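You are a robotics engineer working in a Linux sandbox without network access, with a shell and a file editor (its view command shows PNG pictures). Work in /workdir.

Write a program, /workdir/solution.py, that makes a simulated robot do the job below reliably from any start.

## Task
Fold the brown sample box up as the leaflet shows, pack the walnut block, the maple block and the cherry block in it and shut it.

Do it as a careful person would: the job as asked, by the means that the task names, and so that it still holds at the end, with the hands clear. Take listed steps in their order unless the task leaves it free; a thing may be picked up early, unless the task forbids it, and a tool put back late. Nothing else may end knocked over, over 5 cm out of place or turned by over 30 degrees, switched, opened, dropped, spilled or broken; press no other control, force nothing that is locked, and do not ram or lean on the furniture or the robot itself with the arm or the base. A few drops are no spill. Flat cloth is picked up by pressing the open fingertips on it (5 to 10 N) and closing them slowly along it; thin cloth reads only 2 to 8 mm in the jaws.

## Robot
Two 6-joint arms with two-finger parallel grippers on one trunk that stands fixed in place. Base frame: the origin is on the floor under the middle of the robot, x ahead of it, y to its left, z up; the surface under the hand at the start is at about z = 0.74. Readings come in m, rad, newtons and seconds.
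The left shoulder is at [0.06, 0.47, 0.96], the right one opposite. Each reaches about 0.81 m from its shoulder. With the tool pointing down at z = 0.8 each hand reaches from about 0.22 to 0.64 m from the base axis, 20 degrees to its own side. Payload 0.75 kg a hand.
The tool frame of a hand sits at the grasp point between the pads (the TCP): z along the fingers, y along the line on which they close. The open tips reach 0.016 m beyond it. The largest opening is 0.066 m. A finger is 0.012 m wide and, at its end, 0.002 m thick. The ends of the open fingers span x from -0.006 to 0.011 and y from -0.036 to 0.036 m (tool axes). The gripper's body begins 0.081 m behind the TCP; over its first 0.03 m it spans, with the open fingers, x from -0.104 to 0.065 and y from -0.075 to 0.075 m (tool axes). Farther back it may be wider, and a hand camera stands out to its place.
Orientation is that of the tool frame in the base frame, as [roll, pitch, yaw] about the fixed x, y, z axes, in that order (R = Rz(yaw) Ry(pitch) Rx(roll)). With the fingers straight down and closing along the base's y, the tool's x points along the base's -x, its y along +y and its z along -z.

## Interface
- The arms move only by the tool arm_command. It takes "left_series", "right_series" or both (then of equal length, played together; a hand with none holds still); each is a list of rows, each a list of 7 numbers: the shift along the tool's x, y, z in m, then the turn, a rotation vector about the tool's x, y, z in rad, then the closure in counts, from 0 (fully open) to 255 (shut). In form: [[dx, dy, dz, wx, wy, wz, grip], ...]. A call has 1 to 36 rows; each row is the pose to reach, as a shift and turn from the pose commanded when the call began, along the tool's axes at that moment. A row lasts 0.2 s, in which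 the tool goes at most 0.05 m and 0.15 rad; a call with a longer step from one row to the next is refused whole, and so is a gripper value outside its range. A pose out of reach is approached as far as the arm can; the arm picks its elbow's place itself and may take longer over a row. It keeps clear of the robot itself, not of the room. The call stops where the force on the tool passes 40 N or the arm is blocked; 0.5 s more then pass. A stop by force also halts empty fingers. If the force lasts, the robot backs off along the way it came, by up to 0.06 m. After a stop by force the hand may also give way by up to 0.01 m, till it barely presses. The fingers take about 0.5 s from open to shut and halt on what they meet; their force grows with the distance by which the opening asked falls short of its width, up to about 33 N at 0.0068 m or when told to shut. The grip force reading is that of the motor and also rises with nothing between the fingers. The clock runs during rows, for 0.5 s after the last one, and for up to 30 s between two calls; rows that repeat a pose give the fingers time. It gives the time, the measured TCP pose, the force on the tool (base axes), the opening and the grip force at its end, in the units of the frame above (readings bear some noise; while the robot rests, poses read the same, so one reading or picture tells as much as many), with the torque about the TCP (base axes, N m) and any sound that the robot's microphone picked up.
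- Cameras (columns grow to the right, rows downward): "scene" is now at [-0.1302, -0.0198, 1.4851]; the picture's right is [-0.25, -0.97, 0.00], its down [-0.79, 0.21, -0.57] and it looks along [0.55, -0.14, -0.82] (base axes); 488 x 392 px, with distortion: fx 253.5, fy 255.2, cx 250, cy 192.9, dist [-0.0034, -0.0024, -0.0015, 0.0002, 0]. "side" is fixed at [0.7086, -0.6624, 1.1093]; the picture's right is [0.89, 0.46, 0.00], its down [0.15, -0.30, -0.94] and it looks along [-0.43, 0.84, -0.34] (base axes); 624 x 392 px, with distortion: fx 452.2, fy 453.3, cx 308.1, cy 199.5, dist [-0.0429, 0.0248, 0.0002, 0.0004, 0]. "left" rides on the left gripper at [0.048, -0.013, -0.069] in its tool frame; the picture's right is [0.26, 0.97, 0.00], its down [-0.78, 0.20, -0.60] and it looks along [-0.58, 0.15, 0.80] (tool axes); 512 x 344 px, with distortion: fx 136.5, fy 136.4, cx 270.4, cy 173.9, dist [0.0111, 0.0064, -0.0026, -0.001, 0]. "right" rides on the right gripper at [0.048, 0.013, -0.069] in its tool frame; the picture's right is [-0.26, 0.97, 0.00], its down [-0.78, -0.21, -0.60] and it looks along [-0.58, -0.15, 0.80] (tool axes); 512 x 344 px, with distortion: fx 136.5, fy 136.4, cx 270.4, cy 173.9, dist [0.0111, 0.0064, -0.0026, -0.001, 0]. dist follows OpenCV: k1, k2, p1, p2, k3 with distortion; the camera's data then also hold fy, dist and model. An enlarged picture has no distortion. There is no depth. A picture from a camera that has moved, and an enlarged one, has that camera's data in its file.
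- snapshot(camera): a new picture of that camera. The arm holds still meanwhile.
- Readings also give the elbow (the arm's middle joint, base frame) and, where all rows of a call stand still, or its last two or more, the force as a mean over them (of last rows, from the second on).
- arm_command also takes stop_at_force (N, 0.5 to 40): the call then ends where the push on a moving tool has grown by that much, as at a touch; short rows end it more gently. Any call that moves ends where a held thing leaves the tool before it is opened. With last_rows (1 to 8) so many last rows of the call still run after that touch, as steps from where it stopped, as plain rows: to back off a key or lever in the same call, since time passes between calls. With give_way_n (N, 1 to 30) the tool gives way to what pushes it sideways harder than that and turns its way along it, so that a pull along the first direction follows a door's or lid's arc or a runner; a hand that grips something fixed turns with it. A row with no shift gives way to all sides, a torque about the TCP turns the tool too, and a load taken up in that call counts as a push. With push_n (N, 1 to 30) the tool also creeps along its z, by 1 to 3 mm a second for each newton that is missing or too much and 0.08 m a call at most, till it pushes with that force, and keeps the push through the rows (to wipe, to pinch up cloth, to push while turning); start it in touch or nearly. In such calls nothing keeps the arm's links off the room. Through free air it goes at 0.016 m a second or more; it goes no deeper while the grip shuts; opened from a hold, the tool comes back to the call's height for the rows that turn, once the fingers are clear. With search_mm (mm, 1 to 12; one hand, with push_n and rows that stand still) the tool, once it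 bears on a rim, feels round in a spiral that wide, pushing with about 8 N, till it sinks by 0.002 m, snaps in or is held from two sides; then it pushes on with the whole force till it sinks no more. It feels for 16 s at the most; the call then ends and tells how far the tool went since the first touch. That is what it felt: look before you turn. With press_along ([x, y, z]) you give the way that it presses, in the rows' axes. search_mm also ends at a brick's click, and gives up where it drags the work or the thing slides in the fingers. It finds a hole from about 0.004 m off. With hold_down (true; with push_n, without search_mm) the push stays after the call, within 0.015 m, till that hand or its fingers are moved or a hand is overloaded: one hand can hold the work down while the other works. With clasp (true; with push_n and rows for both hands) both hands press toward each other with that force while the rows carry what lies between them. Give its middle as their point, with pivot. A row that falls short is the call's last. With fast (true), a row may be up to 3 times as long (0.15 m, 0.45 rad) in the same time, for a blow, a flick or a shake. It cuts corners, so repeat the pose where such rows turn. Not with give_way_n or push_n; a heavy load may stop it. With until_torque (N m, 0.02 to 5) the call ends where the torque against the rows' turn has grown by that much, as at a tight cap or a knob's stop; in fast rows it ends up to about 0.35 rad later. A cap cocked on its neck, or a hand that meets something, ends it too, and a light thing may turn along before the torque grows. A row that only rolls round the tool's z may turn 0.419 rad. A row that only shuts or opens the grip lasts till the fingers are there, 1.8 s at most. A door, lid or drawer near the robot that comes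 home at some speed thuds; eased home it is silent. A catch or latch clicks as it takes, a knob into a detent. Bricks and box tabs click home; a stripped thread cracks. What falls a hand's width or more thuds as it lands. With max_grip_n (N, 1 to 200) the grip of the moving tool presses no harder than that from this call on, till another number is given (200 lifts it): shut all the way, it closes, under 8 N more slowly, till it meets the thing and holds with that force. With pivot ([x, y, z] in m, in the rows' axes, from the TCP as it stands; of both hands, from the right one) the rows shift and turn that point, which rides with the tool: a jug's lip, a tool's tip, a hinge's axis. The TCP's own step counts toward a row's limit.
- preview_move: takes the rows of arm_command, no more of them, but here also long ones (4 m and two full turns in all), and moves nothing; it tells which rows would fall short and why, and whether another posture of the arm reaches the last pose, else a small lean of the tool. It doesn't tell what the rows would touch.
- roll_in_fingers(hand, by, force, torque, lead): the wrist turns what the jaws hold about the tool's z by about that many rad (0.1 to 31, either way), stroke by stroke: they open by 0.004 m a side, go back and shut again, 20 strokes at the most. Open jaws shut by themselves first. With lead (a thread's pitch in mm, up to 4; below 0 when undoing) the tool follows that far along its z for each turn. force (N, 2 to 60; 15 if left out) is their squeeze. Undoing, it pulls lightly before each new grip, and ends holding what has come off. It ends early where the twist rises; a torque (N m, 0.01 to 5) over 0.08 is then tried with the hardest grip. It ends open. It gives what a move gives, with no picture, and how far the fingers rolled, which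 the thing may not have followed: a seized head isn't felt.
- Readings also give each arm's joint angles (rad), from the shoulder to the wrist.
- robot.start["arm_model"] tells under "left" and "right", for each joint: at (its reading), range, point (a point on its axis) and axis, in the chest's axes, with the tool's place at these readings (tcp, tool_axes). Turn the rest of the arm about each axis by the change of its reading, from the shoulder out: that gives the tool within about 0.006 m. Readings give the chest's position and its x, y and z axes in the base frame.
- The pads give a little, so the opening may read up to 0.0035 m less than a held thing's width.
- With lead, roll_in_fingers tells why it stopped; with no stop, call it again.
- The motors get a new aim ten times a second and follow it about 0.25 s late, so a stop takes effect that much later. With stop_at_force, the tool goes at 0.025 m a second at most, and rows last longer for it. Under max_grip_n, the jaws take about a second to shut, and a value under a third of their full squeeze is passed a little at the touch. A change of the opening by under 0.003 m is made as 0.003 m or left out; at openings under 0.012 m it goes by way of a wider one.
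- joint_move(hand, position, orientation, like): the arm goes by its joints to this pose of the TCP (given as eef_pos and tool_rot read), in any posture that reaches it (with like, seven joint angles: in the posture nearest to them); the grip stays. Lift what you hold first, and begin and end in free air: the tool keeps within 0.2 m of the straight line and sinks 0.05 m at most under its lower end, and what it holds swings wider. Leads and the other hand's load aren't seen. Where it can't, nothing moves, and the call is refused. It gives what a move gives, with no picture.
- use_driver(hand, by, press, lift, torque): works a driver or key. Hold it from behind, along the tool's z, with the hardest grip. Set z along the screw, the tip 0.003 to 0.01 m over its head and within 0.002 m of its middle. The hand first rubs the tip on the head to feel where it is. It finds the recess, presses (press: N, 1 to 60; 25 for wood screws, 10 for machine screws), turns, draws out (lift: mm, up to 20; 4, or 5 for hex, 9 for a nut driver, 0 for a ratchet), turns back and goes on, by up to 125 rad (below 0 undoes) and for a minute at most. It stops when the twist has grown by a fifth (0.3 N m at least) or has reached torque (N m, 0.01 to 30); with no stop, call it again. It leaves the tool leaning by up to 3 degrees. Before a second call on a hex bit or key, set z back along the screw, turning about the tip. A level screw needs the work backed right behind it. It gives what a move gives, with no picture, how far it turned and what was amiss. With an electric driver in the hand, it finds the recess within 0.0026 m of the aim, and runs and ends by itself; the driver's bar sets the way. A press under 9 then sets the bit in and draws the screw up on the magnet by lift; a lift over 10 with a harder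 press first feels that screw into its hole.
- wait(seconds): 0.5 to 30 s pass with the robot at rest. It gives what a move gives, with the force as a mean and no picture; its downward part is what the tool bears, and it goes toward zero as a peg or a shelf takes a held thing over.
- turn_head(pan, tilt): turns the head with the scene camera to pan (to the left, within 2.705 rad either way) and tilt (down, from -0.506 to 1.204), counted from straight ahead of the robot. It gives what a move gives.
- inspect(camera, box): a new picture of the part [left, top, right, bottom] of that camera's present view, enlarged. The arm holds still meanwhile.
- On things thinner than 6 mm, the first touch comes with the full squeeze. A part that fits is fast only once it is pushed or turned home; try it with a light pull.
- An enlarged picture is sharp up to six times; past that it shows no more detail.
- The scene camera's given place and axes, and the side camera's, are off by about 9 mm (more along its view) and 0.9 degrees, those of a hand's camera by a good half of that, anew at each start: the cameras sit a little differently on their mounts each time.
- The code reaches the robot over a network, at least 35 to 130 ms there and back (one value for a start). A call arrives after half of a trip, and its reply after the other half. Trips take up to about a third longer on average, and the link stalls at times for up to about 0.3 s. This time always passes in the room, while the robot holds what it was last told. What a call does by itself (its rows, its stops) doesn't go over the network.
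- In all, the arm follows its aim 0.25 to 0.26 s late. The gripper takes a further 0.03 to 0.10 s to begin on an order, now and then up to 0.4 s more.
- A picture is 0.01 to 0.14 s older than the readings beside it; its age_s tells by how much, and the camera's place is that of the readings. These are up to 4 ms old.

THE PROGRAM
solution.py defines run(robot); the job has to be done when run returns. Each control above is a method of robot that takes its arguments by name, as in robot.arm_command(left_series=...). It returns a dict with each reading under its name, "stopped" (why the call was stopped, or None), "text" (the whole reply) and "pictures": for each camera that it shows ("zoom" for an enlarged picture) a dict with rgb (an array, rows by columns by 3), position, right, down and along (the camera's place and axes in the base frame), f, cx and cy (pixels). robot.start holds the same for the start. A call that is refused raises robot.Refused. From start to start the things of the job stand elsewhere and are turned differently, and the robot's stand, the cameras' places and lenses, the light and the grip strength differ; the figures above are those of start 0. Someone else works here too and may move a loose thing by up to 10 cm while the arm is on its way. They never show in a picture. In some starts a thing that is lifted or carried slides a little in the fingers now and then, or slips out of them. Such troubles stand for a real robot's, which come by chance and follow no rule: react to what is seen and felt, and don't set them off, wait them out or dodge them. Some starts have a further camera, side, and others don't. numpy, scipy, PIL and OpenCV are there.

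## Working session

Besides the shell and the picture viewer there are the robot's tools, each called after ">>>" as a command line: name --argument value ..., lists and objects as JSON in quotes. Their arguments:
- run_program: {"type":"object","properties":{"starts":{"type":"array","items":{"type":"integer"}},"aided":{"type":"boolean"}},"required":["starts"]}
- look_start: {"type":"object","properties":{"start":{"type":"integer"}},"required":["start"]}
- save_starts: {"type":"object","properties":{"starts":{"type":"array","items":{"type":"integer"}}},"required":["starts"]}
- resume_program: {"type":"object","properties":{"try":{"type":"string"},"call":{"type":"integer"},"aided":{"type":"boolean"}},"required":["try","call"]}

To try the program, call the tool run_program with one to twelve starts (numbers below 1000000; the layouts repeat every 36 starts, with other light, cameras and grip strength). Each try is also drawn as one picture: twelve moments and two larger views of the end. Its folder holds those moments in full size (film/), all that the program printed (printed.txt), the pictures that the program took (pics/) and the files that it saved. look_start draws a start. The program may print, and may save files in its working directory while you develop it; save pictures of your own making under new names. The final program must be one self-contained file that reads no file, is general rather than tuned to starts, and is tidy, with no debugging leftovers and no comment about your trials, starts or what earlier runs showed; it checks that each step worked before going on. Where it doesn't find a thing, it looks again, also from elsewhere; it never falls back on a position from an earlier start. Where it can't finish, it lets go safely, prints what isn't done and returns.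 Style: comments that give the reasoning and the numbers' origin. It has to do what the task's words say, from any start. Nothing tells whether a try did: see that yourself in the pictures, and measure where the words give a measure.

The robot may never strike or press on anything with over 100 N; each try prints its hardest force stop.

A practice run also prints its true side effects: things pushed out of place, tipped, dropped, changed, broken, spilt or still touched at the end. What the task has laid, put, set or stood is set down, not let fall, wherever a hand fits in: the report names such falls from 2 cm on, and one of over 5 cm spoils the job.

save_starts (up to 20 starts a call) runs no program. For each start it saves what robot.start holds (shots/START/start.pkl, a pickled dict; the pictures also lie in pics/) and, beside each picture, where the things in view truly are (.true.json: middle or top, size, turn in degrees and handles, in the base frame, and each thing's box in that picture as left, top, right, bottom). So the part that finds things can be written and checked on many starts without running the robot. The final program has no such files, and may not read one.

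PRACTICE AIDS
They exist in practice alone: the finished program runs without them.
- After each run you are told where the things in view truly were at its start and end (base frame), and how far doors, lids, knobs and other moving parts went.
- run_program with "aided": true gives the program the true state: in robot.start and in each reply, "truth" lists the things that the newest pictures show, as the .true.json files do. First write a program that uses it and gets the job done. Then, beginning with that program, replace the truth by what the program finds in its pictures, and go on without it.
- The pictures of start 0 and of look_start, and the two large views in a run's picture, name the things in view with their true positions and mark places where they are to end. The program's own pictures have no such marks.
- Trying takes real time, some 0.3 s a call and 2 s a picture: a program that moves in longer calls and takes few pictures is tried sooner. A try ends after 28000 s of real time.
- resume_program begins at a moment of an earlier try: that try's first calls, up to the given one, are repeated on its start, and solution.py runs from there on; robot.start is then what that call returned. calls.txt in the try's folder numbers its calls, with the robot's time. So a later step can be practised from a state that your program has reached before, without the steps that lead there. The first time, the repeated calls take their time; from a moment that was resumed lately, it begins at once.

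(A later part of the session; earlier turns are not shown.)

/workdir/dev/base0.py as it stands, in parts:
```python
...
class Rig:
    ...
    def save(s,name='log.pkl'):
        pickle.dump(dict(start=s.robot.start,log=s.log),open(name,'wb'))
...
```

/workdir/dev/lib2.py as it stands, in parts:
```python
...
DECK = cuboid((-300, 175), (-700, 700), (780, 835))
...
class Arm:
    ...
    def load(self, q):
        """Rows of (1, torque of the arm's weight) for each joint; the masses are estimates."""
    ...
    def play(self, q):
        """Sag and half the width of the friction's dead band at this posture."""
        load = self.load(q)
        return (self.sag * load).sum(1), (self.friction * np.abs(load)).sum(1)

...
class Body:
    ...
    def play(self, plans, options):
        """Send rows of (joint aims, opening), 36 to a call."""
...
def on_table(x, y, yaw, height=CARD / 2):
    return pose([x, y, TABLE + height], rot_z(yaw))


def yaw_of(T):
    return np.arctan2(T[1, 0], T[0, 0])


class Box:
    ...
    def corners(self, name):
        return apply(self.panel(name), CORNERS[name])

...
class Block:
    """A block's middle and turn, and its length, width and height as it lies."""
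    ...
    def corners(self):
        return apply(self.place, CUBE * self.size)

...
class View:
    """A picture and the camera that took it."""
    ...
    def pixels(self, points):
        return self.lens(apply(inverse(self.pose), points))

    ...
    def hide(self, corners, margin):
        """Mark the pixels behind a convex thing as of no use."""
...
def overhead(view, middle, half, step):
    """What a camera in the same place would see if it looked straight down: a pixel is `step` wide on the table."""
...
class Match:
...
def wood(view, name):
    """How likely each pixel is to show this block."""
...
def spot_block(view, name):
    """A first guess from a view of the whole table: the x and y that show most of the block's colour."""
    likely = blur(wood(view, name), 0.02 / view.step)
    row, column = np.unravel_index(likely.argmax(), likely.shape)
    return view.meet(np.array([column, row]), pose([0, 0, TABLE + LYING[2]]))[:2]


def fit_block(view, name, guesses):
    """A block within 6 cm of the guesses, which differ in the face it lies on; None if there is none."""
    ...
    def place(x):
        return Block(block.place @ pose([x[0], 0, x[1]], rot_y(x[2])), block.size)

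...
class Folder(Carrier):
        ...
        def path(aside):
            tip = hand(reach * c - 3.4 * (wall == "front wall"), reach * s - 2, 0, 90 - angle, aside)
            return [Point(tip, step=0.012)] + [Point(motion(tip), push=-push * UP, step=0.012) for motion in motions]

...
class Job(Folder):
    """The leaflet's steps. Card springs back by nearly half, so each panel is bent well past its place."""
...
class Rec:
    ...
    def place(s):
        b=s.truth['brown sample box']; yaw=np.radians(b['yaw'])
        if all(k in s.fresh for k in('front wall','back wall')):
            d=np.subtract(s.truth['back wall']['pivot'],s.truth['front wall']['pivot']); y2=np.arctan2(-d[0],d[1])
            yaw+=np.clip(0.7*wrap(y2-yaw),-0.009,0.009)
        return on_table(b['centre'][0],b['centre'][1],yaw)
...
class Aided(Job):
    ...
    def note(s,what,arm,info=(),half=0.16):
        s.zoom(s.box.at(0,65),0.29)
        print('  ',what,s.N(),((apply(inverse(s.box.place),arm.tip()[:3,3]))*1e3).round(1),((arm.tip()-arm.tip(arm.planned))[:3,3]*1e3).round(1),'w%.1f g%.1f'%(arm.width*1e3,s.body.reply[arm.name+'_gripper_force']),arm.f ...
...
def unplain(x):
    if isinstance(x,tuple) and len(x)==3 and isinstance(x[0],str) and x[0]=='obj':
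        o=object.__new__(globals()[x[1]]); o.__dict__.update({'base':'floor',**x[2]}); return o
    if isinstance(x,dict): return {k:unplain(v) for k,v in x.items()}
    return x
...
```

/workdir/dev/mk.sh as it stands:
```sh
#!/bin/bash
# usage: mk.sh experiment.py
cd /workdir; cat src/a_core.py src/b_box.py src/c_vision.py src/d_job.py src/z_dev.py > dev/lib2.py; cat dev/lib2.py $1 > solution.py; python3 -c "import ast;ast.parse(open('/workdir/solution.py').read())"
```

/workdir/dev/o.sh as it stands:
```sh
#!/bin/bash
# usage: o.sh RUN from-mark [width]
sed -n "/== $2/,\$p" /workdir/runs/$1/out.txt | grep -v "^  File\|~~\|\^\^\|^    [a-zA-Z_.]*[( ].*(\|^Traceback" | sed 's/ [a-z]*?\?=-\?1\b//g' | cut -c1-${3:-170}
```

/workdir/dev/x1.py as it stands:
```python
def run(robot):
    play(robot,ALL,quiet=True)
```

View /workdir/m.png

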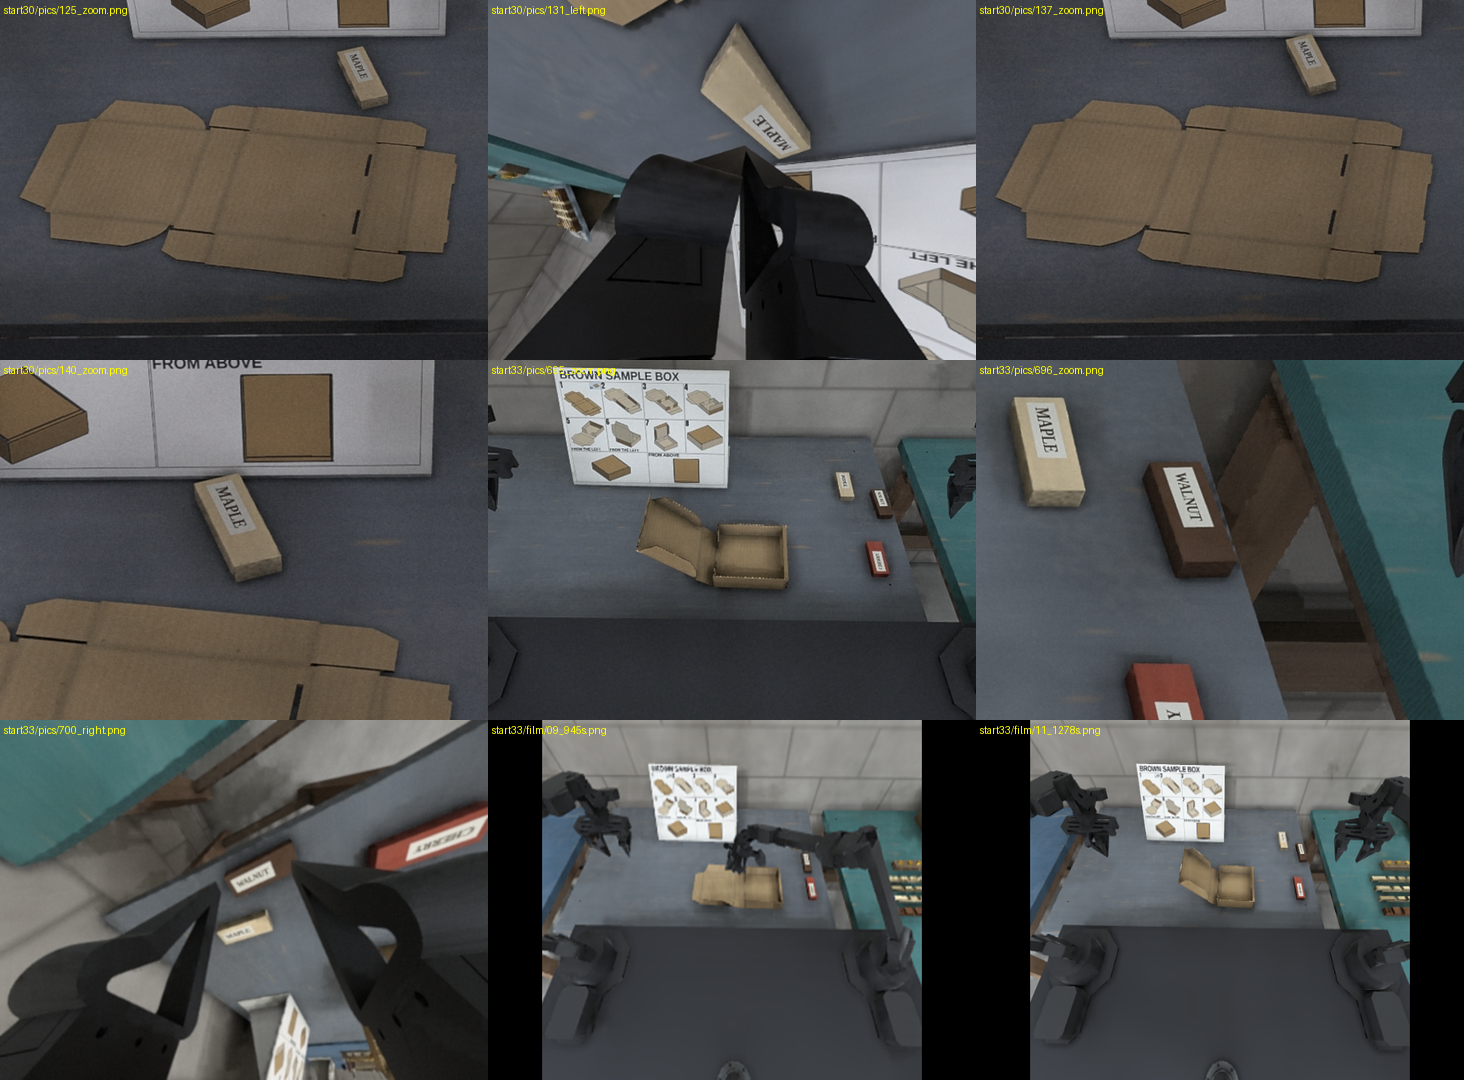

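```bash
cd /workdir && cat > dev/x3.py <<'E'
class T(Aided):
    def move(s,paths,**o):
        f=sys._getframe(1); name=f.f_code.co_name
        if name in('slide','slide_block') :
            n=max(map(len,paths.values()))
            if n>6:
                for k in range(0,n,n//3+1):
                    Job.move(s,{a:p[k:k+n//3+1] for a,p in paths.items()},**o)
                    for a in paths: s.note(name+' '+a.name[0],a)
                return
        Job.move(s,paths,**o)
        if name in('slide','slide_block','set_down','hold'):
            for a in paths: s.note(name+' '+a.name[0],a)
def run(robot):
    play(robot,['begin','clear_table','far_side'],quiet=True,cls=T)
E
dev/mk.sh dev/x3.py
```

```text
(no output)
```

>>> run_program --starts '[29,30,33]' --aided true

```text
start 29: the program ran to its end; ended at 249 s after 218 calls; force stops 0; side effects: none; picture: runs/063_start29/film.png
truly, at the start (base frame, m): brown sample box middle [0.273, -0.015, 0.741], turned -28.0 degrees; walnut block middle [0.546, 0.227, 0.749], turned 72.0 degrees; brown sample box inside top [0.273, -0.014, 0.743], turned -28.0 degrees; maple block middle [0.514, 0.024, 0.749], turned 77.0 degrees; cherry block middle [0.495, -0.169, 0.749], turned 160.0 degrees; brown sample box right front ear middle [0.314, -0.158, 0.741], turned to -0.0 degrees (shut 90.0, open 0.0); brown sample box right side middle [0.364, -0.064, 0.741], turned to 0.0 degrees (shut 90.0, open 0.0); brown sample box back wall middle [0.322, 0.077, 0.741], turned to -0.0 degrees (shut 90.0, open 0.0); brown sample box lid middle [0.368, 0.164, 0.741], turned to 0.0 degrees (shut 90.0, open 0.0); brown sample box front wall middle [0.223, -0.107, 0.741], turned to -0.0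 degrees (shut 90.0, open 0.0); brown sample box right back ear middle [0.413, 0.027, 0.741], turned to 0.0 degrees (shut 90.0, open 0.0); brown sample box wall top middle [0.211, -0.13, 0.741], turned to -0.0 degrees (shut 90.0, open 0.0); brown sample box left back ear middle [0.23, 0.125, 0.741], turned to 0.0 degrees (shut 90.0, open 0.0); brown sample box inner wall middle [0.199, -0.153, 0.741], turned to 0.0 degrees (shut 90.0, open 0.0); brown sample box left lid wing middle [0.287, 0.211, 0.741], turned to 0.0 degrees (shut 90.0, open 0.0); brown sample box right lid wing middle [0.453, 0.122, 0.741], turned to 0.0 degrees (shut 90.0, open 0.0)
truly, at the end (base frame, m): brown sample box middle [0.37, -0.101, 0.742], turned -4.0 degrees; walnut block middle [0.536, -0.333, 0.749], turned -180.0 degrees; brown sample box inside top [0.37, -0.099, 0.743], turned -4.0 degrees; maple block middle [0.403, -0.416, 0.749], turned -179.0 degrees; cherry block middle [0.405, -0.334, 0.749], turned -179.0 degrees; brown sample box inner wall middle [0.358, -0.256, 0.742], turned to -0.0 degrees (shut 90.0, open 0.0); brown sample box wall top middle [0.36, -0.23, 0.742], turned to -0.0 degrees (shut 90.0, open 0.0); brown sample box front wall middle [0.362, -0.205, 0.742], turned to 0.0 degrees (shut 90.0, open 0.0); brown sample box left front ear middle [0.258, -0.199, 0.742], turned to 0.0 degrees (shut 90.0, open 0.0); brown sample box lid flap middle [0.394, 0.196, 0.742], turned to 0.0 degrees (shut 90.0, open 0.0); brown sample box right front ear middle [0.466, -0.215, 0.742], turned to 0.0 degrees (shut 90.0, open 0.0); brown sample box left lid wing middle [0.292, 0.112, 0.742], turned to 0.1 degrees (shut 90.0, open 0.0); brown sample box left side middle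 [0.266, -0.093, 0.742], turned to 0.0 degrees (shut 90.0, open 0.0); brown sample box lid middle [0.386, 0.102, 0.741], turned to 0.0 degrees (shut 90.0, open 0.0); brown sample box right side middle [0.474, -0.109, 0.742], turned to 0.0 degrees (shut 90.0, open 0.0); brown sample box right lid wing middle [0.48, 0.098, 0.742], turned to 0.1 degrees (shut 90.0, open 0.0)
truly, parts that move: brown sample box right front ear turns from 90 (shut) to 0 (open) degrees: -0 at the start, -0 to -0 on the way, 0 at the end; brown sample box right side turns from 90 (shut) to 0 (open) degrees: 0 at the start, 0 to 0 on the way, 0 at the end; brown sample box back wall turns from 90 (shut) to 0 (open) degrees: -0 at the start, -0 to -0 on the way, -0 at the end; brown sample box lid turns from 90 (shut) to 0 (open) degrees: 0 at the start, 0 to 0 on the way, 0 at the end; brown sample box front wall turns from 90 (shut) to 0 (open) degrees: -0 at the start, -0 to -0 on the way, 0 at the end; brown sample box right back ear turns from 90 (shut) to 0 (open) degrees: 0 at the start, 0 to 0 on the way, 0 at the end; brown sample box wall top turns from 90 (shut) to 0 (open) degrees: -0 at the start, -0 to -0 on the way, -0 at the end; brown sample box left back ear turns from 90 (shut) to 0 (open) degrees: 0 at the start, 0 to 0 on the way, 0 at the end
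real s 227 calls 218

start 30: the program ran to its end; ended at 357 s after 234 calls; force stops 0; side effects: none; picture: runs/063_start30/film.png
truly, at the start (base frame, m): brown sample box middle [0.429, 0.099, 0.741], turned -9.0 degrees; walnut block middle [0.635, 0.285, 0.749], turned -146.0 degrees; brown sample box inside top [0.429, 0.1, 0.743], turned -9.0 degrees; maple block middle [0.631, 0.074, 0.749], turned -165.0 degrees; cherry block middle [0.534, -0.14, 0.749], turned 149.0 degrees; brown sample box inner wall middle [0.405, -0.055, 0.741], turned to 0.0 degrees (shut 90.0, open 0.0); brown sample box wall top middle [0.409, -0.03, 0.741], turned to -0.0 degrees (shut 90.0, open 0.0); brown sample box front wall middle [0.413, -0.004, 0.741], turned to -0.0 degrees (shut 90.0, open 0.0); brown sample box right front ear middle [0.516, -0.022, 0.741], turned to -0.0 degrees (shut 90.0, open 0.0); brown sample box left front ear middle [0.31, 0.009, 0.741], turned to -0.0 degrees (shut 90.0, open 0.0); brown sample box left back ear middle [0.341, 0.217, 0.741], turned to 0.0 degrees (shut 90.0, open 0.0); brown sample box back wall middle [0.444, 0.202, 0.741], turned to -0.0 degrees (shut 90.0, open 0.0); brown sample box left lid wing middle [0.366, 0.317, 0.741], turned to 0.0 degrees (shut 90.0, open 0.0); brown sample box right side middle [0.532, 0.083, 0.741], turned to 0.0 degrees (shut 90.0, open 0.0); brown sample box left side middle [0.326, 0.114, 0.741], turned to 0.0 degrees (shut 90.0, open 0.0); brown sample box lid middle [0.459, 0.3, 0.741], turned to 0.0 degrees (shut 90.0, open 0.0)
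truly, at the end (base frame, m): brown sample box middle [0.393, -0.105, 0.742], turned -2.0 degrees; walnut block middle [0.403, -0.42, 0.749], turned -179.0 degrees; brown sample box inside top [0.394, -0.103, 0.743], turned -2.0 degrees; maple block middle [0.532, -0.34, 0.749], turned -180.0 degrees; cherry block middle [0.402, -0.339, 0.749], turned -180.0 degrees; brown sample box inner wall middle [0.388, -0.26, 0.742], turned to -0.0 degrees (shut 90.0, open 0.0); brown sample box wall top middle [0.389, -0.235, 0.742], turned to 0.0 degrees (shut 90.0, open 0.0); brown sample box left front ear middle [0.286, -0.208, 0.742], turned to -0.0 degrees (shut 90.0, open 0.0); brown sample box front wall middle [0.39, -0.209, 0.742], turned to 0.1 degrees (shut 90.0, open 0.0); brown sample box right front ear middle [0.479, -0.214, 0.764], turned to -12.5 degrees (shut 90.0, open 0.0); brown sample box lid flap middle [0.404, 0.193, 0.742], turned to 0.0 degrees (shut 90.0, open 0.0); brown sample box left side middle [0.289, -0.101, 0.742], turned to 0.7 degrees (shut 90.0, open 0.0); brown sample box left lid wing middle [0.306, 0.105, 0.742], turned to 0.1 degrees (shut 90.0, open 0.0); brown sample box right side middle [0.476, -0.107, 0.764], turned to 86.9 degrees (shut 90.0, open 0.0); brown sample box lid middle [0.4, 0.099, 0.742], turned to -0.0 degrees (shut 90.0, open 0.0); brown sample box right lid wing middle [0.495, 0.098, 0.742], turned to 1.3 degrees (shut 90.0, open 0.0)
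truly, parts that move: brown sample box inner wall turns from 90 (shut) to 0 (open) degrees: 0 at the start, 0 to 0 on the way, -0 at the end; brown sample box wall top turns from 90 (shut) to 0 (open) degrees: -0 at the start, -0 to -0 on the way, 0 at the end; brown sample box front wall turns from 90 (shut) to 0 (open) degrees: -0 at the start, -0 to 2.2 on the way, 0.1 at the end; brown sample box right front ear turns from 90 (shut) to 0 (open) degrees: -0 at the start, -26.9 to -0 on the way, -12.5 at the end; brown sample box left front ear turns from 90 (shut) to 0 (open) degrees: -0 at the start, -0 to -0 on the way, -0 at the end; brown sample box left back ear turns from 90 (shut) to 0 (open) degrees: 0 at the start, 0 to 0 on the way, -0 at the end; brown sample box back wall turns from 90 (shut) to 0 (open) degrees: -0 at the start, -0.1 to 13.4 on the way, 0 at the end; brown sample box left lid wing turns from 90 (shut) to 0 (open) degrees: 0 at the start, 0 to 0.1 on the way, 0.1 at the end
real s 320 calls 234

start 33: the program ran to its end; ended at 331 s after 207 calls; force stops 0; side effects: none; picture: runs/063_start33/film.png
truly, at the start (base frame, m): brown sample box middle [0.337, 0.135, 0.741], turned -14.0 degrees; walnut block middle [0.552, 0.176, 0.749], turned 88.0 degrees; brown sample box inside top [0.337, 0.136, 0.743], turned -14.0 degrees; maple block middle [0.541, 0.074, 0.749], turned 21.0 degrees; cherry block middle [0.515, -0.069, 0.749], turned -105.0 degrees; brown sample box right lid wing middle [0.478, 0.313, 0.741], turned to 0.0 degrees (shut 90.0, open 0.0); brown sample box lid middle [0.385, 0.332, 0.741], turned to 0.0 degrees (shut 90.0, open 0.0); brown sample box lid flap middle [0.408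, 0.424, 0.741], turned to 0.0 degrees (shut 90.0, open 0.0); brown sample box back wall middle [0.362, 0.236, 0.741], turned to -0.0 degrees (shut 90.0, open 0.0); brown sample box right back ear middle [0.462, 0.211, 0.741], turned to 0.0 degrees (shut 90.0, open 0.0); brown sample box left lid wing middle [0.295, 0.358, 0.741], turned to 0.0 degrees (shut 90.0, open 0.0); brown sample box left back ear middle [0.261, 0.26, 0.741], turned to 0.0 degrees (shut 90.0, open 0.0); brown sample box inner wall middle [0.3, -0.016, 0.741], turned to 0.0 degrees (shut 90.0, open 0.0); brown sample box wall top middle [0.306, 0.008, 0.741], turned to -0.0 degrees (shut 90.0, open 0.0); brown sample box front wall middle [0.312, 0.034, 0.741], turned to -0.0 degrees (shut 90.0, open 0.0); brown sample box right side middle [0.438, 0.11, 0.741], turned to 0.0 degrees (shut 90.0, open 0.0)
truly, at the end (base frame, m): brown sample box middle [0.384, -0.112, 0.742], turned -3.0 degrees; walnut block middle [0.521, -0.348, 0.749], turned 179.0 degrees; brown sample box inside top [0.384, -0.111, 0.743], turned -3.0 degrees; maple block middle [0.651, -0.306, 0.749], turned 180.0 degrees; cherry block middle [0.391, -0.345, 0.749], turned -1.0 degrees; brown sample box inner wall middle [0.376, -0.268, 0.742], turned to -0.0 degrees (shut 90.0, open 0.0); brown sample box wall top middle [0.377, -0.242, 0.742], turned to -0.0 degrees (shut 90.0, open 0.0); brown sample box left front ear middle [0.274, -0.213, 0.742], turned to -0.0 degrees (shut 90.0, open 0.0); brown sample box front wall middle [0.378, -0.216, 0.742], turned to 0.1 degrees (shut 90.0, open 0.0); brown sample box right front ear middle [0.467, -0.223, 0.764], turned to -13.1 degrees (shut 90.0, open 0.0); brown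 sample box lid flap middle [0.4, 0.185, 0.742], turned to 0.0 degrees (shut 90.0, open 0.0); brown sample box left lid wing middle [0.301, 0.099, 0.742], turned to 0.1 degrees (shut 90.0, open 0.0); brown sample box left side middle [0.28, -0.107, 0.742], turned to 0.7 degrees (shut 90.0, open 0.0); brown sample box right side middle [0.466, -0.117, 0.764], turned to 87.5 degrees (shut 90.0, open 0.0); brown sample box lid middle [0.395, 0.091, 0.742], turned to -0.0 degrees (shut 90.0, open 0.0); brown sample box right lid wing middle [0.489, 0.088, 0.742], turned to 1.3 degrees (shut 90.0, open 0.0)
truly, parts that move: brown sample box right lid wing turns from 90 (shut) to 0 (open) degrees: 0 at the start, 0 to 3.9 on the way, 1.3 at the end; brown sample box lid turns from 90 (shut) to 0 (open) degrees: 0 at the start, -0.1 to 0 on the way, -0 at the end; brown sample box lid flap turns from 90 (shut) to 0 (open) degrees: 0 at the start, 0 to 0 on the way, 0 at the end; brown sample box back wall turns from 90 (shut) to 0 (open) degrees: -0 at the start, -0 to 12.8 on the way, 0 at the end; brown sample box right back ear turns from 90 (shut) to 0 (open) degrees: 0 at the start, -27.9 to 0.3 on the way, -13.1 at the end; brown sample box left lid wing turns from 90 (shut) to 0 (open) degrees: 0 at the start, 0 to 0.1 on the way, 0.1 at the end; brown sample box left back ear turns from 90 (shut) to 0 (open) degrees: 0 at the start, 0 to 0 on the way, -0 at the end; brown sample box inner wall turns from 90 (shut) to 0 (open) degrees: 0 at the start, 0 to 0 on the way, -0 at the end
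real s 292 calls 207
```

```bash
cd /workdir && grep "^G\|^head" runs/063_start29/out.txt; dev/o.sh 063_start29 far_side 130 | sed 's/w0.0 g[0-9.]*//; s/  */ /g' | head -34; echo; grep "^G\|^head" runs/063_start30/out.txt;  dev/o.sh 063_start30 clear_table 150 | sed 's/w0.0 g[0-9.]*//; s/  */ /g'| head -34; grep "^head" runs/063_start33/out.txt
```

```text
G [  1.209  -0.811   0.      0.      0.    -15.618]
head [-12.755  -0.899  12.296  -6.069  10.674  14.853] leaflet [ 0.605 -0.163  0.74 ] edge -0.530
== far_side
 set_down l 132 [ -3.6 220. 2.4] [-2.9 1.5 -1.1] [-6.2 5.2 13.9] [0.273, -0.015] y-28 t0 
 set_down r 133 [ 0.3 -11.8 1.7] [-0.5 -1.9 -1.8] [ 2. 0.6 15.4] [0.273, -0.015] y-28 t0 
 slide l 135 [ 11.9 205.8 2.7] [ 0.6 1.6 -0.8] [-9. 11.6 11.1] [0.29, -0.036] y-25 t0 
 slide r 136 [ 51.3 -19.3 1.8] [ 0.1 -3.5 -1.7] [ 2.8 8.2 -2.6] [0.29, -0.036] y-25 t0 
 slide l 138 [ 27.1 188.4 2.7] [ 2. 1.3 -0.8] [-8.8 11.8 12.3] [0.308, -0.06] y-22 t0 
 slide r 139 [100.9 -26.6 1.3] [-5. -1. -2.2] [-14. -8.1 12. ] [0.308, -0.06] y-22 t0 
 slide l 141 [ 37.5 173.8 2.7] [ 1.2 1.3 -0.8] [-8.6 11.4 11. ] [0.333, -0.083] y-16 t0 
 slide r 142 [144.5 -29.8 1. ] [-4.2 1.4 -2.5] [-14. -6.2 11.6] [0.333, -0.083] y-16 t0 
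 look 146 settle moved 97 err 0.9 -0.2 0.2 cpu 0.3
 set_down l 150 [ -2.4 220.2 2.3] [-2.2 0.8 -1.2] [-0.6 1. 13.6] [0.333, -0.084] y-16 t0 
 set_down r 151 [ -3. -51.4 1.6] [-3.3 -0.6 -1.9] [-1.8 -0.6 12.6] [0.333, -0.084] y-16 t0 
 slide l 153 [ -2. 219.9 2.4] [ 0.6 3.4 -1.1] [-1.7 8.4 14.6] [0.336, -0.085] y-15 t0 
 slide r 154 [ 22.2 -50.6 1.4] [-4.2 0.1 -2.1] [-13.3 -6.7 12.4] [0.336, -0.085] y-15 t0 
 slide l 156 [ -2.8 215.9 2.4] [ 1.7 3.4 -1.1] [-7. 14.2 12.7] [0.343, -0.091] y-13 t0 
 slide r 157 [ 53.4 -51.6 1.4] [-4.9 -1.4 -2.1] [-15.1 -7.6 13.3] [0.343, -0.091] y-13 t0 
 slide l 159 [ -3.1 213. 2.6] [ 2. 2.5 -0.9] [ 0. 8.3 12.7] [0.347, -0.094] y-12 t0 
 slide r 160 [ 69.6 -50.9 1. ] [-4.3 -1.2 -2.5] [-15.3 -5.8 11.8] [0.347, -0.094] y-12 t0 
 look 164 settle moved 72 err 0.6 0.3 0.4 cpu 0.3
 set_down l 168 [ -3.8 219.6 2.9] [-3.6 0.3 -0.6] [ 0.1 1.1 15.6] [0.347, -0.095] y-12 t0 
 set_down r 169 [ -2. -51.1 1.1] [-2.2 -0.7 -2.4] [ 1.8 -1.3 14.3] [0.347, -0.095] y-12 t0 
 slide l 171 [ -3.9 219.4 2.8] [-2. 0.7 -0.7] [14.7 -6.9 4.3] [0.349, -0.095] y-11 t0 
 slide r 172 [ 16.3 -49.9 1.4] [-3.6 -0.5 -2.1] [-14.5 -7.5 12.1] [0.349, -0.095] y-11 t0 
 slide l 174 [ -6.3 217.9 2.7] [-2.4 0.7 -0.8] [14.7 -8.3 0.4] [0.355, -0.098] y-9 t0 
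 slide r 175 [ 41.2 -47.7 1.1] [-3.2 -0. -2.4] [-14.4 -7.7 9.8] [0.355, -0.098] y-9 t0 
 slide l 177 [ -7.6 217. 2.7] [-3.1 0.4 -0.8] [13.5 -7. 2.1] [0.359, -0.099] y-8 t0 
 slide r 178 [ 51.2 -47.8 1.1] [-3.3 -0.8 -2.4] [-15.6 -6.3 12.4] [0.359, -0.099] y-8 t0 
 look 182 settle moved 50 err 1.0 -0.1 0.3 cpu 0.3
 set_down l 186 [ -2.9 220.7 2.8] [-2.6 1.1 -0.7] [-3.1 4. 14.4] [0.359, -0.099] y-8 t0 
 set_down r 187 [ -3.2 -52.1 1.3] [-3.3 -1.6 -2.2] [-3.6 -4.8 14.1] [0.359, -0.099] y-8 t0 
 slide l 189 [ -2.8 220.9 2.7] [-1.5 1.2 -0.8] [ 5.3 -1.1 6.9] [0.36, -0.099] y-7 t0 
 slide r 190 [ 10. -49.7 1.5] [-4.1 -0.1 -2. ] [-16.7 -7.6 14.4] [0.36, -0.099] y-7 t0 
 slide l 192 [ -4. 220. 2.7] [-1.6 0.5 -0.8] [13. -6.2 0.8] [0.366, -0.1] y-6 t0 
 slide r 193 [ 29.5 -48.7 1.2] [-3.7 -0.5 -2.3] [-15.8 -7.7 12.5] [0.366, -0.1] y-6 t0 

G [-2.655 -6.649  0.     0.     0.     6.173]
head [  9.015  -1.039  12.45  -22.117   3.653  11.656] leaflet [ 0.704 -0.088  0.74 ] edge -0.470
== clear_table
 set_down l 102 [194.7 -5. 18. ] [-0.6 0.2 -0.5] [-0.3 0.5 14.7] [0.429, 0.099] y-9 t0 
 slide_block l 104 [215.3 34.4 18.2] [-3. -5. -0.3] [-25.9 12.2 11.7] [0.429, 0.099] y-9 t0 
 set_down l 115 [223.5 26.8 18.6] [ 1.4 -1.6 0.1] [ 2.4 -2.9 10.2] [0.429, 0.099] y-9 t0 
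 slide_block l 117 [206.8 75.1 18.9] [-1.5 -1. 0.4] [ 21.2 -15.1 0.5] [0.429, 0.099] y-9 t0 
MARK clear_table 158 t 212
== far_side
 set_down l 162 [ -3. 221.3 1.4] [-2.6 1.6 -2.1] [ 4.8 0.5 14.9] [0.429, 0.099] y-9 t0 
 set_down r 163 [ -2.2 -52.5 3. ] [-2.3 -2.3 -0.5] [-1.3 -4.8 18. ] [0.429, 0.099] y-9 t0 
 slide l 165 [-13.2 153.2 1.6] [-0.4 0.7 -1.9] [-9.9 8. 12.3] [0.421, 0.041] y-8 t0 
 slide r 166 [ -1.2 -117.7 3.3] [-1.8 -0.9 -0.2] [12.7 16.4 2.2] [0.421, 0.041] y-8 t0 
 slide l 168 [-25. 82.4 1.7] [ 1.7 2.8 -1.8] [-8.8 14.1 13. ] [0.412, -0.022] y-6 t0 
 slide r 169 [ 1. -189.7 3. ] [-0.3 -1. -0.5] [ 9.5 11. 3.8] [0.412, -0.022] y-6 t0 
 slide l 171 [-38.3 14.3 1.5] [ 0.8 2.4 -2. ] [-9.3 15.7 11.6] [0.401, -0.082] y-4 t0 
 slide r 172 [ 0.4 -257.3 2.7] [-1.6 -1.9 -0.8] [10.1 8.7 1.3] [0.401, -0.082] y-4 t0 
 look 176 settle moved 34 err 0.2 1.2 -0.2 cpu 0.3
 set_down l 180 [ -3. 221.5 1.1] [-2.7 1.7 -2.4] [ 4.3 -1.3 14.7] [0.4, -0.083] y-4 t0 
 set_down r 181 [ -2.3 -52.4 2.4] [-2.1 -2.3 -1.1] [ 0.1 -2.3 16.8] [0.4, -0.083] y-4 t0 
 slide l 183 [ -6.7 216.5 1.8] [-0.3 3.1 -1.7] [15. -5.6 0.1] [0.399, -0.087] y-3 t0 
 slide r 184 [ -2.6 -57.8 2.4] [-1.5 -1.3 -1.1] [10.1 10.6 3. ] [0.399, -0.087] y-3 t0 
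 slide l 186 [-17.5 206.3 2. ] [-1.9 2.8 -1.5] [14.5 -7.6 0.3] [0.396, -0.097] y-2 t0 
 slide r 187 [ -3.6 -68.1 2.5] [-1.2 -2. -1. ] [ 9.6 11.1 1.3] [0.396, -0.097] y-2 t0 
 slide l 189 [-23.8 199.6 1.7] [-2.1 2.8 -1.8] [14.4 -8.6 0.6] [0.394, -0.102] y-1 t0 
 slide r 190 [ -4.7 -74.3 2.5] [-1.3 -1.9 -1. ] [9.4 9.1 1.8] [0.394, -0.102] y-1 t0 
 look 193 settle moved 6 err -0.4 0.9 -0.3 cpu 0.1
 set_down r 197 [93.8 27.7 1.5] [-3.1 -2.3 -2. ] [-1. -2.7 17.3] [0.394, -0.103] y-1 t0 
 hold r 199 [94. 27.7 1.4] [-2.9 -2.2 -2.1] [ 9.9 4.8 25.8] [0.394, -0.103] y-1 t0 
 look 210 until moved 2 err 0.0 0.6 -0.6 fs=8/10 ffe=-2/0/1 cpu 1.3
 down 213 8 -> 8
 set_down l 217 [-16.3 35.7 1.7] [-1. 0.6 -1.8] [-2.4 6.9 14. ] [0.395, -0.104] y-1 t0 fs=10
 hold l 219 [-16.3 35.5 1.3] [-1. 0.3 -2.2] [-1.6 3.5 22.2] [0.395, -0.104] y-1 t0 
 look 231 until moved 3 err 1.0 1.0 -0.3 fs=89/87 ffe=-10/-12 fbe=-10/-12 cpu 1.3
 down 234 89 -> 89
MARK far_side 234 t 357
head [  5.855  -9.12    4.753  -1.966 -10.611 -19.857] leaflet [0.659 0.018 0.74 ] edge -0.415
```

```bash
cd /workdir && for d in runs/060_* runs/058_*; do echo -n "$d: "; sed -n '/== far_side/,/MARK far_side/p' $d/out.txt | grep -o "settle *moved [0-9]*" | awk '{printf "%s ",$3}'; echo; done; dev/o.sh 063_start30 begin 150 | sed -n '/== clear/,/MARK clear/p' >/dev/null; grep "blocks\|hover" runs/063_start30/out.txt | cut -c1-150 | tail -12
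```

```text
runs/060_start39: 6 
runs/060_start41: 31 12 8 
runs/060_start42: 53 17 4 
runs/060_start45: 39 8 
runs/060_start72: 63 20 5 
runs/060_start74: 27 7 
runs/060_start79: 28 6 
runs/060_start82: 38 7 
runs/058_start36: 67 17 4 
runs/058_start37: 7 
runs/058_start38: 32 8 
runs/058_start40: 29 7 
runs/058_start43: 24 6 
runs/058_start44: 25 6 
runs/058_start46: 25 4 
runs/058_start47: 23 5 
      hover 66 w l e(-1 2 0 -1) 
    blocks 81 w 0.380 0.001 0 e(1 -1 0 -0) m 0.627 0.070 16 e(1 1 0 0) c 0.400 -0.341 0 e(2 -2 0 -0)
      hover 83 w r e(1 -4 0 -0) 
    blocks 98 w 0.399 -0.422 0 e(4 -2 0 -1) m 0.627 0.070 16 e(1 1 0 0) c 0.399 -0.341 -0 e(2 -2 0 -0)
      hover 100 m l e(2 -0 0 1) 
    blocks 111 w 0.399 -0.422 0 e(4 -2 0 -1) m 0.647 0.101 15 e(4 1 0 -0) c 0.400 -0.341 0 e(2 -3 0 -0)
      hover 113 m l e(2 1 0 -1) 
    blocks 124 w 0.399 -0.422 0 e(4 -2 0 -1) m 0.640 0.150 15 e(1 1 0 -0) c 0.400 -0.341 0 e(2 -2 0 -0)
      hover 126 m l e(0 1 0 -0) 
    blocks 141 w 0.399 -0.422 0 e(4 -2 0 -1) m 0.380 -0.001 -0 e(1 -0 0 -0) c 0.399 -0.341 0 e(2 -2 0 -0)
      hover 143 m r e(0 -2 0 -0) 
    blocks 158 w 0.399 -0.422 0 e(4 -2 0 -1) m 0.529 -0.343 1 e(2 0 0 0) c 0.399 -0.340 -0 e(3 -3 0 -0)
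```

```bash
cd /workdir && tail -14 runs/062_start30/calls.txt | tr '\n' ';'; cat > solution.py <<'E'
def run(robot):
    r=robot.start
    print({k:r[k] for k in('left_eef_pos','left_tool_rot','left_ft_force','left_joint angles')})
    r=robot.inspect(camera='scene',box=[170,95,270,175])
    t=r['truth']; t=t['things'] if isinstance(t,dict) else t
    print([(x['centre'],x['yaw'],x.get('tilt')) for x in t if 'maple' in x['name']])
    robot.snapshot(camera='left')
E
```

```text
108 146.2 s inspect;109 146.4 s inspect;110 151.4 s arm_command;111 151.4 s snapshot;112 153.1 s arm_command;113 155.9 s arm_command;114 157.2 s arm_command;115 160.4 s arm_command;116 160.4 s inspect;117 160.6 s inspect;118 160.7 s inspect;119 160.9 s inspect;120 161.1 s inspect;121 163.2 s arm_command;
```

>>> resume_program --try "062_start30" --call 112 --aided true

```text
start 30: the program ran to its end; ended at 153 s after 2 calls; force stops 0; side effects: sample maple is still touched; picture: runs/064_start30/film.png
truly, at the start (base frame, m): brown sample box middle [0.429, 0.099, 0.741], turned -9.0 degrees; walnut block middle [0.635, 0.285, 0.749], turned -146.0 degrees; brown sample box inside top [0.429, 0.1, 0.743], turned -9.0 degrees; maple block middle [0.631, 0.074, 0.749], turned -165.0 degrees; cherry block middle [0.534, -0.14, 0.749], turned 149.0 degrees; brown sample box inner wall middle [0.405, -0.055, 0.741], turned to 0.0 degrees (shut 90.0, open 0.0); brown sample box wall top middle [0.409, -0.03, 0.741], turned to -0.0 degrees (shut 90.0, open 0.0); brown sample box front wall middle [0.413, -0.004, 0.741], turned to -0.0 degrees (shut 90.0, open 0.0); brown sample box right front ear middle [0.516, -0.022, 0.741], turned to -0.0 degrees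 (shut 90.0, open 0.0); brown sample box left front ear middle [0.31, 0.009, 0.741], turned to -0.0 degrees (shut 90.0, open 0.0); brown sample box left back ear middle [0.341, 0.217, 0.741], turned to 0.0 degrees (shut 90.0, open 0.0); brown sample box back wall middle [0.444, 0.202, 0.741], turned to -0.0 degrees (shut 90.0, open 0.0); brown sample box left lid wing middle [0.366, 0.317, 0.741], turned to 0.0 degrees (shut 90.0, open 0.0); brown sample box right side middle [0.532, 0.083, 0.741], turned to 0.0 degrees (shut 90.0, open 0.0); brown sample box left side middle [0.326, 0.114, 0.741], turned to 0.0 degrees (shut 90.0, open 0.0); brown sample box lid middle [0.459, 0.3, 0.741], turned to 0.0 degrees (shut 90.0, open 0.0)
truly, at the end (base frame, m): brown sample box middle [0.429, 0.099, 0.742], turned -9.0 degrees; walnut block middle [0.403, -0.419, 0.749], turned 180.0 degrees; brown sample box inside top [0.429, 0.1, 0.743], turned -9.0 degrees; maple block middle [0.612, 0.026, 0.749], turned -161.0 degrees; cherry block middle [0.404, -0.338, 0.749], turned -179.0 degrees; brown sample box right front ear middle [0.516, -0.022, 0.741], turned to 0.0 degrees (shut 90.0, open 0.0); brown sample box right side middle [0.532, 0.083, 0.742], turned to -0.0 degrees (shut 90.0, open 0.0); brown sample box right back ear middle [0.547, 0.186, 0.742], turned to -0.0 degrees (shut 90.0, open 0.0); brown sample box front wall middle [0.413, -0.004, 0.741], turned to 0.0 degrees (shut 90.0, open 0.0); brown sample box wall top middle [0.409, -0.03, 0.742], turned to 0.0 degrees (shut 90.0, open 0.0); brown sample box inner wall middle [0.405, -0.055, 0.742], turned to 0.0 degrees (shut 90.0, open 0.0); box leaflet middle [0.799, 0.125, 0.873], turned -90.0 degrees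; brown sample box back wall middle [0.444, 0.202, 0.742], turned to -0.0 degrees (shut 90.0, open 0.0); brown sample box right lid wing middle [0.553, 0.289, 0.741], turned to 0.0 degrees (shut 90.0, open 0.0); brown sample box left front ear middle [0.31, 0.009, 0.741], turned to 0.0 degrees (shut 90.0, open 0.0); brown sample box left side middle [0.326, 0.114, 0.742], turned to 0.0 degrees (shut 90.0, open 0.0)
truly, parts that move: brown sample box inner wall turns from 90 (shut) to 0 (open) degrees: 0 at the start, 0 to 0 on the way, 0 at the end; brown sample box wall top turns from 90 (shut) to 0 (open) degrees: -0 at the start, -0 to -0 on the way, 0 at the end; brown sample box front wall turns from 90 (shut) to 0 (open) degrees: -0 at the start, -0 to -0 on the way, 0 at the end; brown sample box right front ear turns from 90 (shut) to 0 (open) degrees: -0 at the start, -0 to -0 on the way, 0 at the end; brown sample box left front ear turns from 90 (shut) to 0 (open) degrees: -0 at the start, -0 to -0 on the way, 0 at the end; brown sample box left back ear turns from 90 (shut) to 0 (open) degrees: 0 at the start, 0 to 0 on the way, 0 at the end; brown sample box back wall turns from 90 (shut) to 0 (open) degrees: -0 at the start, -0 to -0 on the way, -0 at the end; brown sample box left lid wing turns from 90 (shut) to 0 (open) degrees: 0 at the start, 0 to 0 on the way, 0 at the end
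{'left_eef_pos': [0.5915, 0.0094, 0.7819], 'left_tool_rot': [-3.134, 0.673, 2.484], 'left_ft_force': [-22.8, 21.4, 12.4], 'left_joint angles': [0.724, 1.119, 0.0, 0.791, -0.065, 0.564, 0.105]}
[([0.612, 0.026, 0.749], -161.0, 0)]
```

>>> resume_program --try "062_start30" --call 113 --aided true

```text
start 30: the program ran to its end; ended at 156 s after 2 calls; force stops 0; side effects: sample maple is still touched; picture: runs/065_start30/film.png
truly, at the start (base frame, m): brown sample box middle [0.429, 0.099, 0.741], turned -9.0 degrees; walnut block middle [0.635, 0.285, 0.749], turned -146.0 degrees; brown sample box inside top [0.429, 0.1, 0.743], turned -9.0 degrees; maple block middle [0.631, 0.074, 0.749], turned -165.0 degrees; cherry block middle [0.534, -0.14, 0.749], turned 149.0 degrees; brown sample box inner wall middle [0.405, -0.055, 0.741], turned to 0.0 degrees (shut 90.0, open 0.0); brown sample box wall top middle [0.409, -0.03, 0.741], turned to -0.0 degrees (shut 90.0, open 0.0); brown sample box front wall middle [0.413, -0.004, 0.741], turned to -0.0 degrees (shut 90.0, open 0.0); brown sample box right front ear middle [0.516, -0.022, 0.741], turned to -0.0 degrees (shut 90.0, open 0.0); brown sample box left front ear middle [0.31, 0.009, 0.741], turned to -0.0 degrees (shut 90.0, open 0.0); brown sample box left back ear middle [0.341, 0.217, 0.741], turned to 0.0 degrees (shut 90.0, open 0.0); brown sample box back wall middle [0.444, 0.202, 0.741], turned to -0.0 degrees (shut 90.0, open 0.0); brown sample box left lid wing middle [0.366, 0.317, 0.741], turned to 0.0 degrees (shut 90.0, open 0.0); brown sample box right side middle [0.532, 0.083, 0.741], turned to 0.0 degrees (shut 90.0, open 0.0); brown sample box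 left side middle [0.326, 0.114, 0.741], turned to 0.0 degrees (shut 90.0, open 0.0); brown sample box lid middle [0.459, 0.3, 0.741], turned to 0.0 degrees (shut 90.0, open 0.0)
truly, at the end (base frame, m): brown sample box middle [0.429, 0.099, 0.742], turned -9.0 degrees; walnut block middle [0.403, -0.419, 0.749], turned 180.0 degrees; brown sample box inside top [0.429, 0.1, 0.743], turned -9.0 degrees; maple block middle [0.638, 0.061, 0.749], turned -161.0 degrees; cherry block middle [0.404, -0.338, 0.749], turned -179.0 degrees; brown sample box right side middle [0.532, 0.083, 0.742], turned to -0.0 degrees (shut 90.0, open 0.0); brown sample box right front ear middle [0.516, -0.022, 0.741], turned to 0.0 degrees (shut 90.0, open 0.0); brown sample box right back ear middle [0.547, 0.186, 0.742], turned to -0.0 degrees (shut 90.0, open 0.0); box leaflet middle [0.799, 0.125, 0.873], turned -90.0 degrees; brown sample box front wall middle [0.413, -0.004, 0.741], turned to 0.0 degrees (shut 90.0, open 0.0); brown sample box wall top middle [0.409, -0.03, 0.742], turned to 0.0 degrees (shut 90.0, open 0.0); brown sample box back wall middle [0.444, 0.202, 0.742], turned to -0.0 degrees (shut 90.0, open 0.0); brown sample box right lid wing middle [0.553, 0.289, 0.741], turned to 0.0 degrees (shut 90.0, open 0.0); brown sample box inner wall middle [0.405, -0.055, 0.742], turned to 0.0 degrees (shut 90.0, open 0.0); brown sample box lid middle [0.459, 0.3, 0.741], turned to 0.0 degrees (shut 90.0, open 0.0); brown sample box left side middle [0.326, 0.114, 0.742], turned to 0.0 degrees (shut 90.0, open 0.0)
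truly, parts that move: brown sample box inner wall turns from 90 (shut) to 0 (open) degrees: 0 at the start, 0 to 0 on the way, 0 at the end; brown sample box wall top turns from 90 (shut) to 0 (open) degrees: -0 at the start, -0 to -0 on the way, 0 at the end; brown sample box front wall turns from 90 (shut) to 0 (open) degrees: -0 at the start, -0 to -0 on the way, 0 at the end; brown sample box right front ear turns from 90 (shut) to 0 (open) degrees: -0 at the start, -0 to -0 on the way, 0 at the end; brown sample box left front ear turns from 90 (shut) to 0 (open) degrees: -0 at the start, -0 to -0 on the way, 0 at the end; brown sample box left back ear turns from 90 (shut) to 0 (open) degrees: 0 at the start, 0 to 0 on the way, 0 at the end; brown sample box back wall turns from 90 (shut) to 0 (open) degrees: -0 at the start, -0 to -0 on the way, -0 at the end; brown sample box left lid wing turns from 90 (shut) to 0 (open) degrees: 0 at the start, 0 to 0 on the way, 0 at the end
{'left_eef_pos': [0.619, 0.0469, 0.7817], 'left_tool_rot': [-3.131, 0.666, 2.482], 'left_ft_force': [-21.7, 10.6, 11.8], 'left_joint angles': [0.642, 1.11, 0.0, 0.805, 0.038, 0.562, -0.047]}
[([0.638, 0.061, 0.749], -161.0, 0)]
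```

```bash
cd /workdir && dev/mk.sh dev/x1.py && cat > dev/an6.py <<'E'
import sys,json,pickle; sys.path.insert(0,'/workdir/dev')
from lib2 import *
from PIL import Image
m=pickle.load(open('runs/063_start33/marks.pkl','rb'))['end']; J=unplain(m['job'])
def pic(f):
    d=json.load(open(f+'.json')); d['rgb']=np.array(Image.open(f+'.png').convert('RGB')); return d
def view(n):
    v=View(pic('runs/062_start33/pics/%d_zoom'%n),J['card']['scene']); v.pose=J['head_error']@v.told
    for h in (DECK,J['leaflet']): v.hide(h,4)
    return v
e=J['table_edge']; t=overhead(view(695),(0.47,(e+0.55)/2),(0.27,(0.55-e)/2),0.002)
spot=spot_block(t,'walnut'); print(e,spot)
b=fit_block(view(696),'walnut',[Block(on_table(*spot,0,0.009))]); print(b.place[:3,3],np.degrees(yaw_of(b.place)))
print((J['G']@on_table(0.582,-0.394,0))[:3,3])
o=overhead(view(696),spot,(0.12,0.12),0.001); w=wood(o,'walnut')
im=np.hstack([o.rgb,np.dstack([w*255]*3)]).astype(np.uint8).copy()
cv2.polylines(im,[cv2.convexHull(np.int32(o.pixels(b.corners())))],True,(0,255,0),1)
Image.fromarray(im[::-1,::-1]).resize((720,360)).save('m.png')
E
python3 dev/an6.py; ls shots | tr '\n' ' '; cat dev/ev_block.py | head -40
```

```text
-0.41500000000000015 [ 0.573 -0.405]
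[ 0.585 -0.42   0.749] 82.44904466585217
[ 0.594 -0.387  0.741]
0 1 10 11 2 3 4 5 6 7 8 9 import sys,os
os.environ['OMP_NUM_THREADS']='1'; os.environ['OPENBLAS_NUM_THREADS']='1'
sys.path.insert(0,'/workdir/dev')
from vis import *
import col, lib2
cv2.setNumThreads(1)
from multiprocessing import Pool
def leaflet_mask(log,fix):
    v=View(pic([e for e in log if e['call']=='snapshot'][0])); v.pose=v.told@fix
    return find_leaflet(v),find_table_edge(v)
def err(b,t):
    if b is None: return np.full(3,np.nan)
    D=inverse(t.place)@b.place; return np.r_[D[:2,3]*1e3,np.degrees(wrap(yaw_of(D),np.pi))]
def one(run):
    log,marks,arms=load(run); fix=head_fix(log)[0]; ref=col.refs(log,arms,fix)[0]; sheet,edge=leaflet_mask(log,fix); R=[]; last=None
    for e in log:
        if not e['why'] or not e['r'].get('pictures'): continue
        if e['why'][0]=='look': last=e
        if e['why'][0]=='blocks' and 'b' in sys.argv[2]:
            v=view_of(e,fix,arms,False); v.card=ref['scene']; v.hide(sheet,2); box=true_box(e)
            top=overhead(v,(0.47,(edge+0.55)/2),(0.27,(0.55-edge)/2),0.002)
            for n in BLOCKS:
                t=true_block(e,n); g=t.at(np.r_[spot_block(top,n),0]); w=v; kind='wide'
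                if np.linalg.norm(t.place[:2,3]-box.place[:2,3])<0.07 and e['tag']=='pack':
                    w=view_of(last,fix,arms,False); w.card=v.card; w.hide(box.corners('near side'),2); kind='box'
                g.place[2,3]=t.place[2,3]
                R.append((run,e['n'],kind,n,err(fit_block(w,n,[g]),t),np.linalg.norm(g.place[:2,3]-t.place[:2,3])*1e3))
        if e['why'][0]=='hover' and 'h' in sys.argv[2]:
            v,arm=col.hand_view(e,arms); v.card=ref[arm.name]; n=e['why'][1]; t=true_block(e,n)
            v.hide(sheet,2); g=moved(t.place,[0.005,0.005,0]); b=fit_block(v,n,[Block(g),Block(moved(g,0.018*UP)),Block(moved(g,0.009*UP),ON_EDGE)]); R.append((run,e['n'],'hover'+('pull' if arm.width<0.01 else ''),n,err(b,t),0 if b is None else 1e3*(b.place[2,3]-t.place[2,3])))
        if e['why'][0]=='held' and 'g' in sys.argv[2]:
            v,arm=col.hand_view(e,arms); v.card=ref[arm.name]; n=e['why'][1]; t=true_block(e,n)
            if arm.width<0.02: continue
            v.hide(sheet,2)
            yaw=yaw_of(arm.tip()); P=arm.tip()[:3,3]; y=arm.tip()[:3,1]
            g=Block(pose(P+[0,0,0.002],rot_z(np.arctan2(y[1],y[0])+np.pi/2))); b=fit_held(v,n,g)
            if b is None: d=np.full(3,np.nan)
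            else: D=(b.place-t.place)[:3,3]; d=np.r_[D@g.place[:3,0]*1e3,D[2]*1e3,np.degrees(np.arccos(b.place[2,2]))-e['extra']['truth'][n+' block'].get('tilt',0)]
            R.append((run,e['n'],'held',n,d,0))
    return R
```

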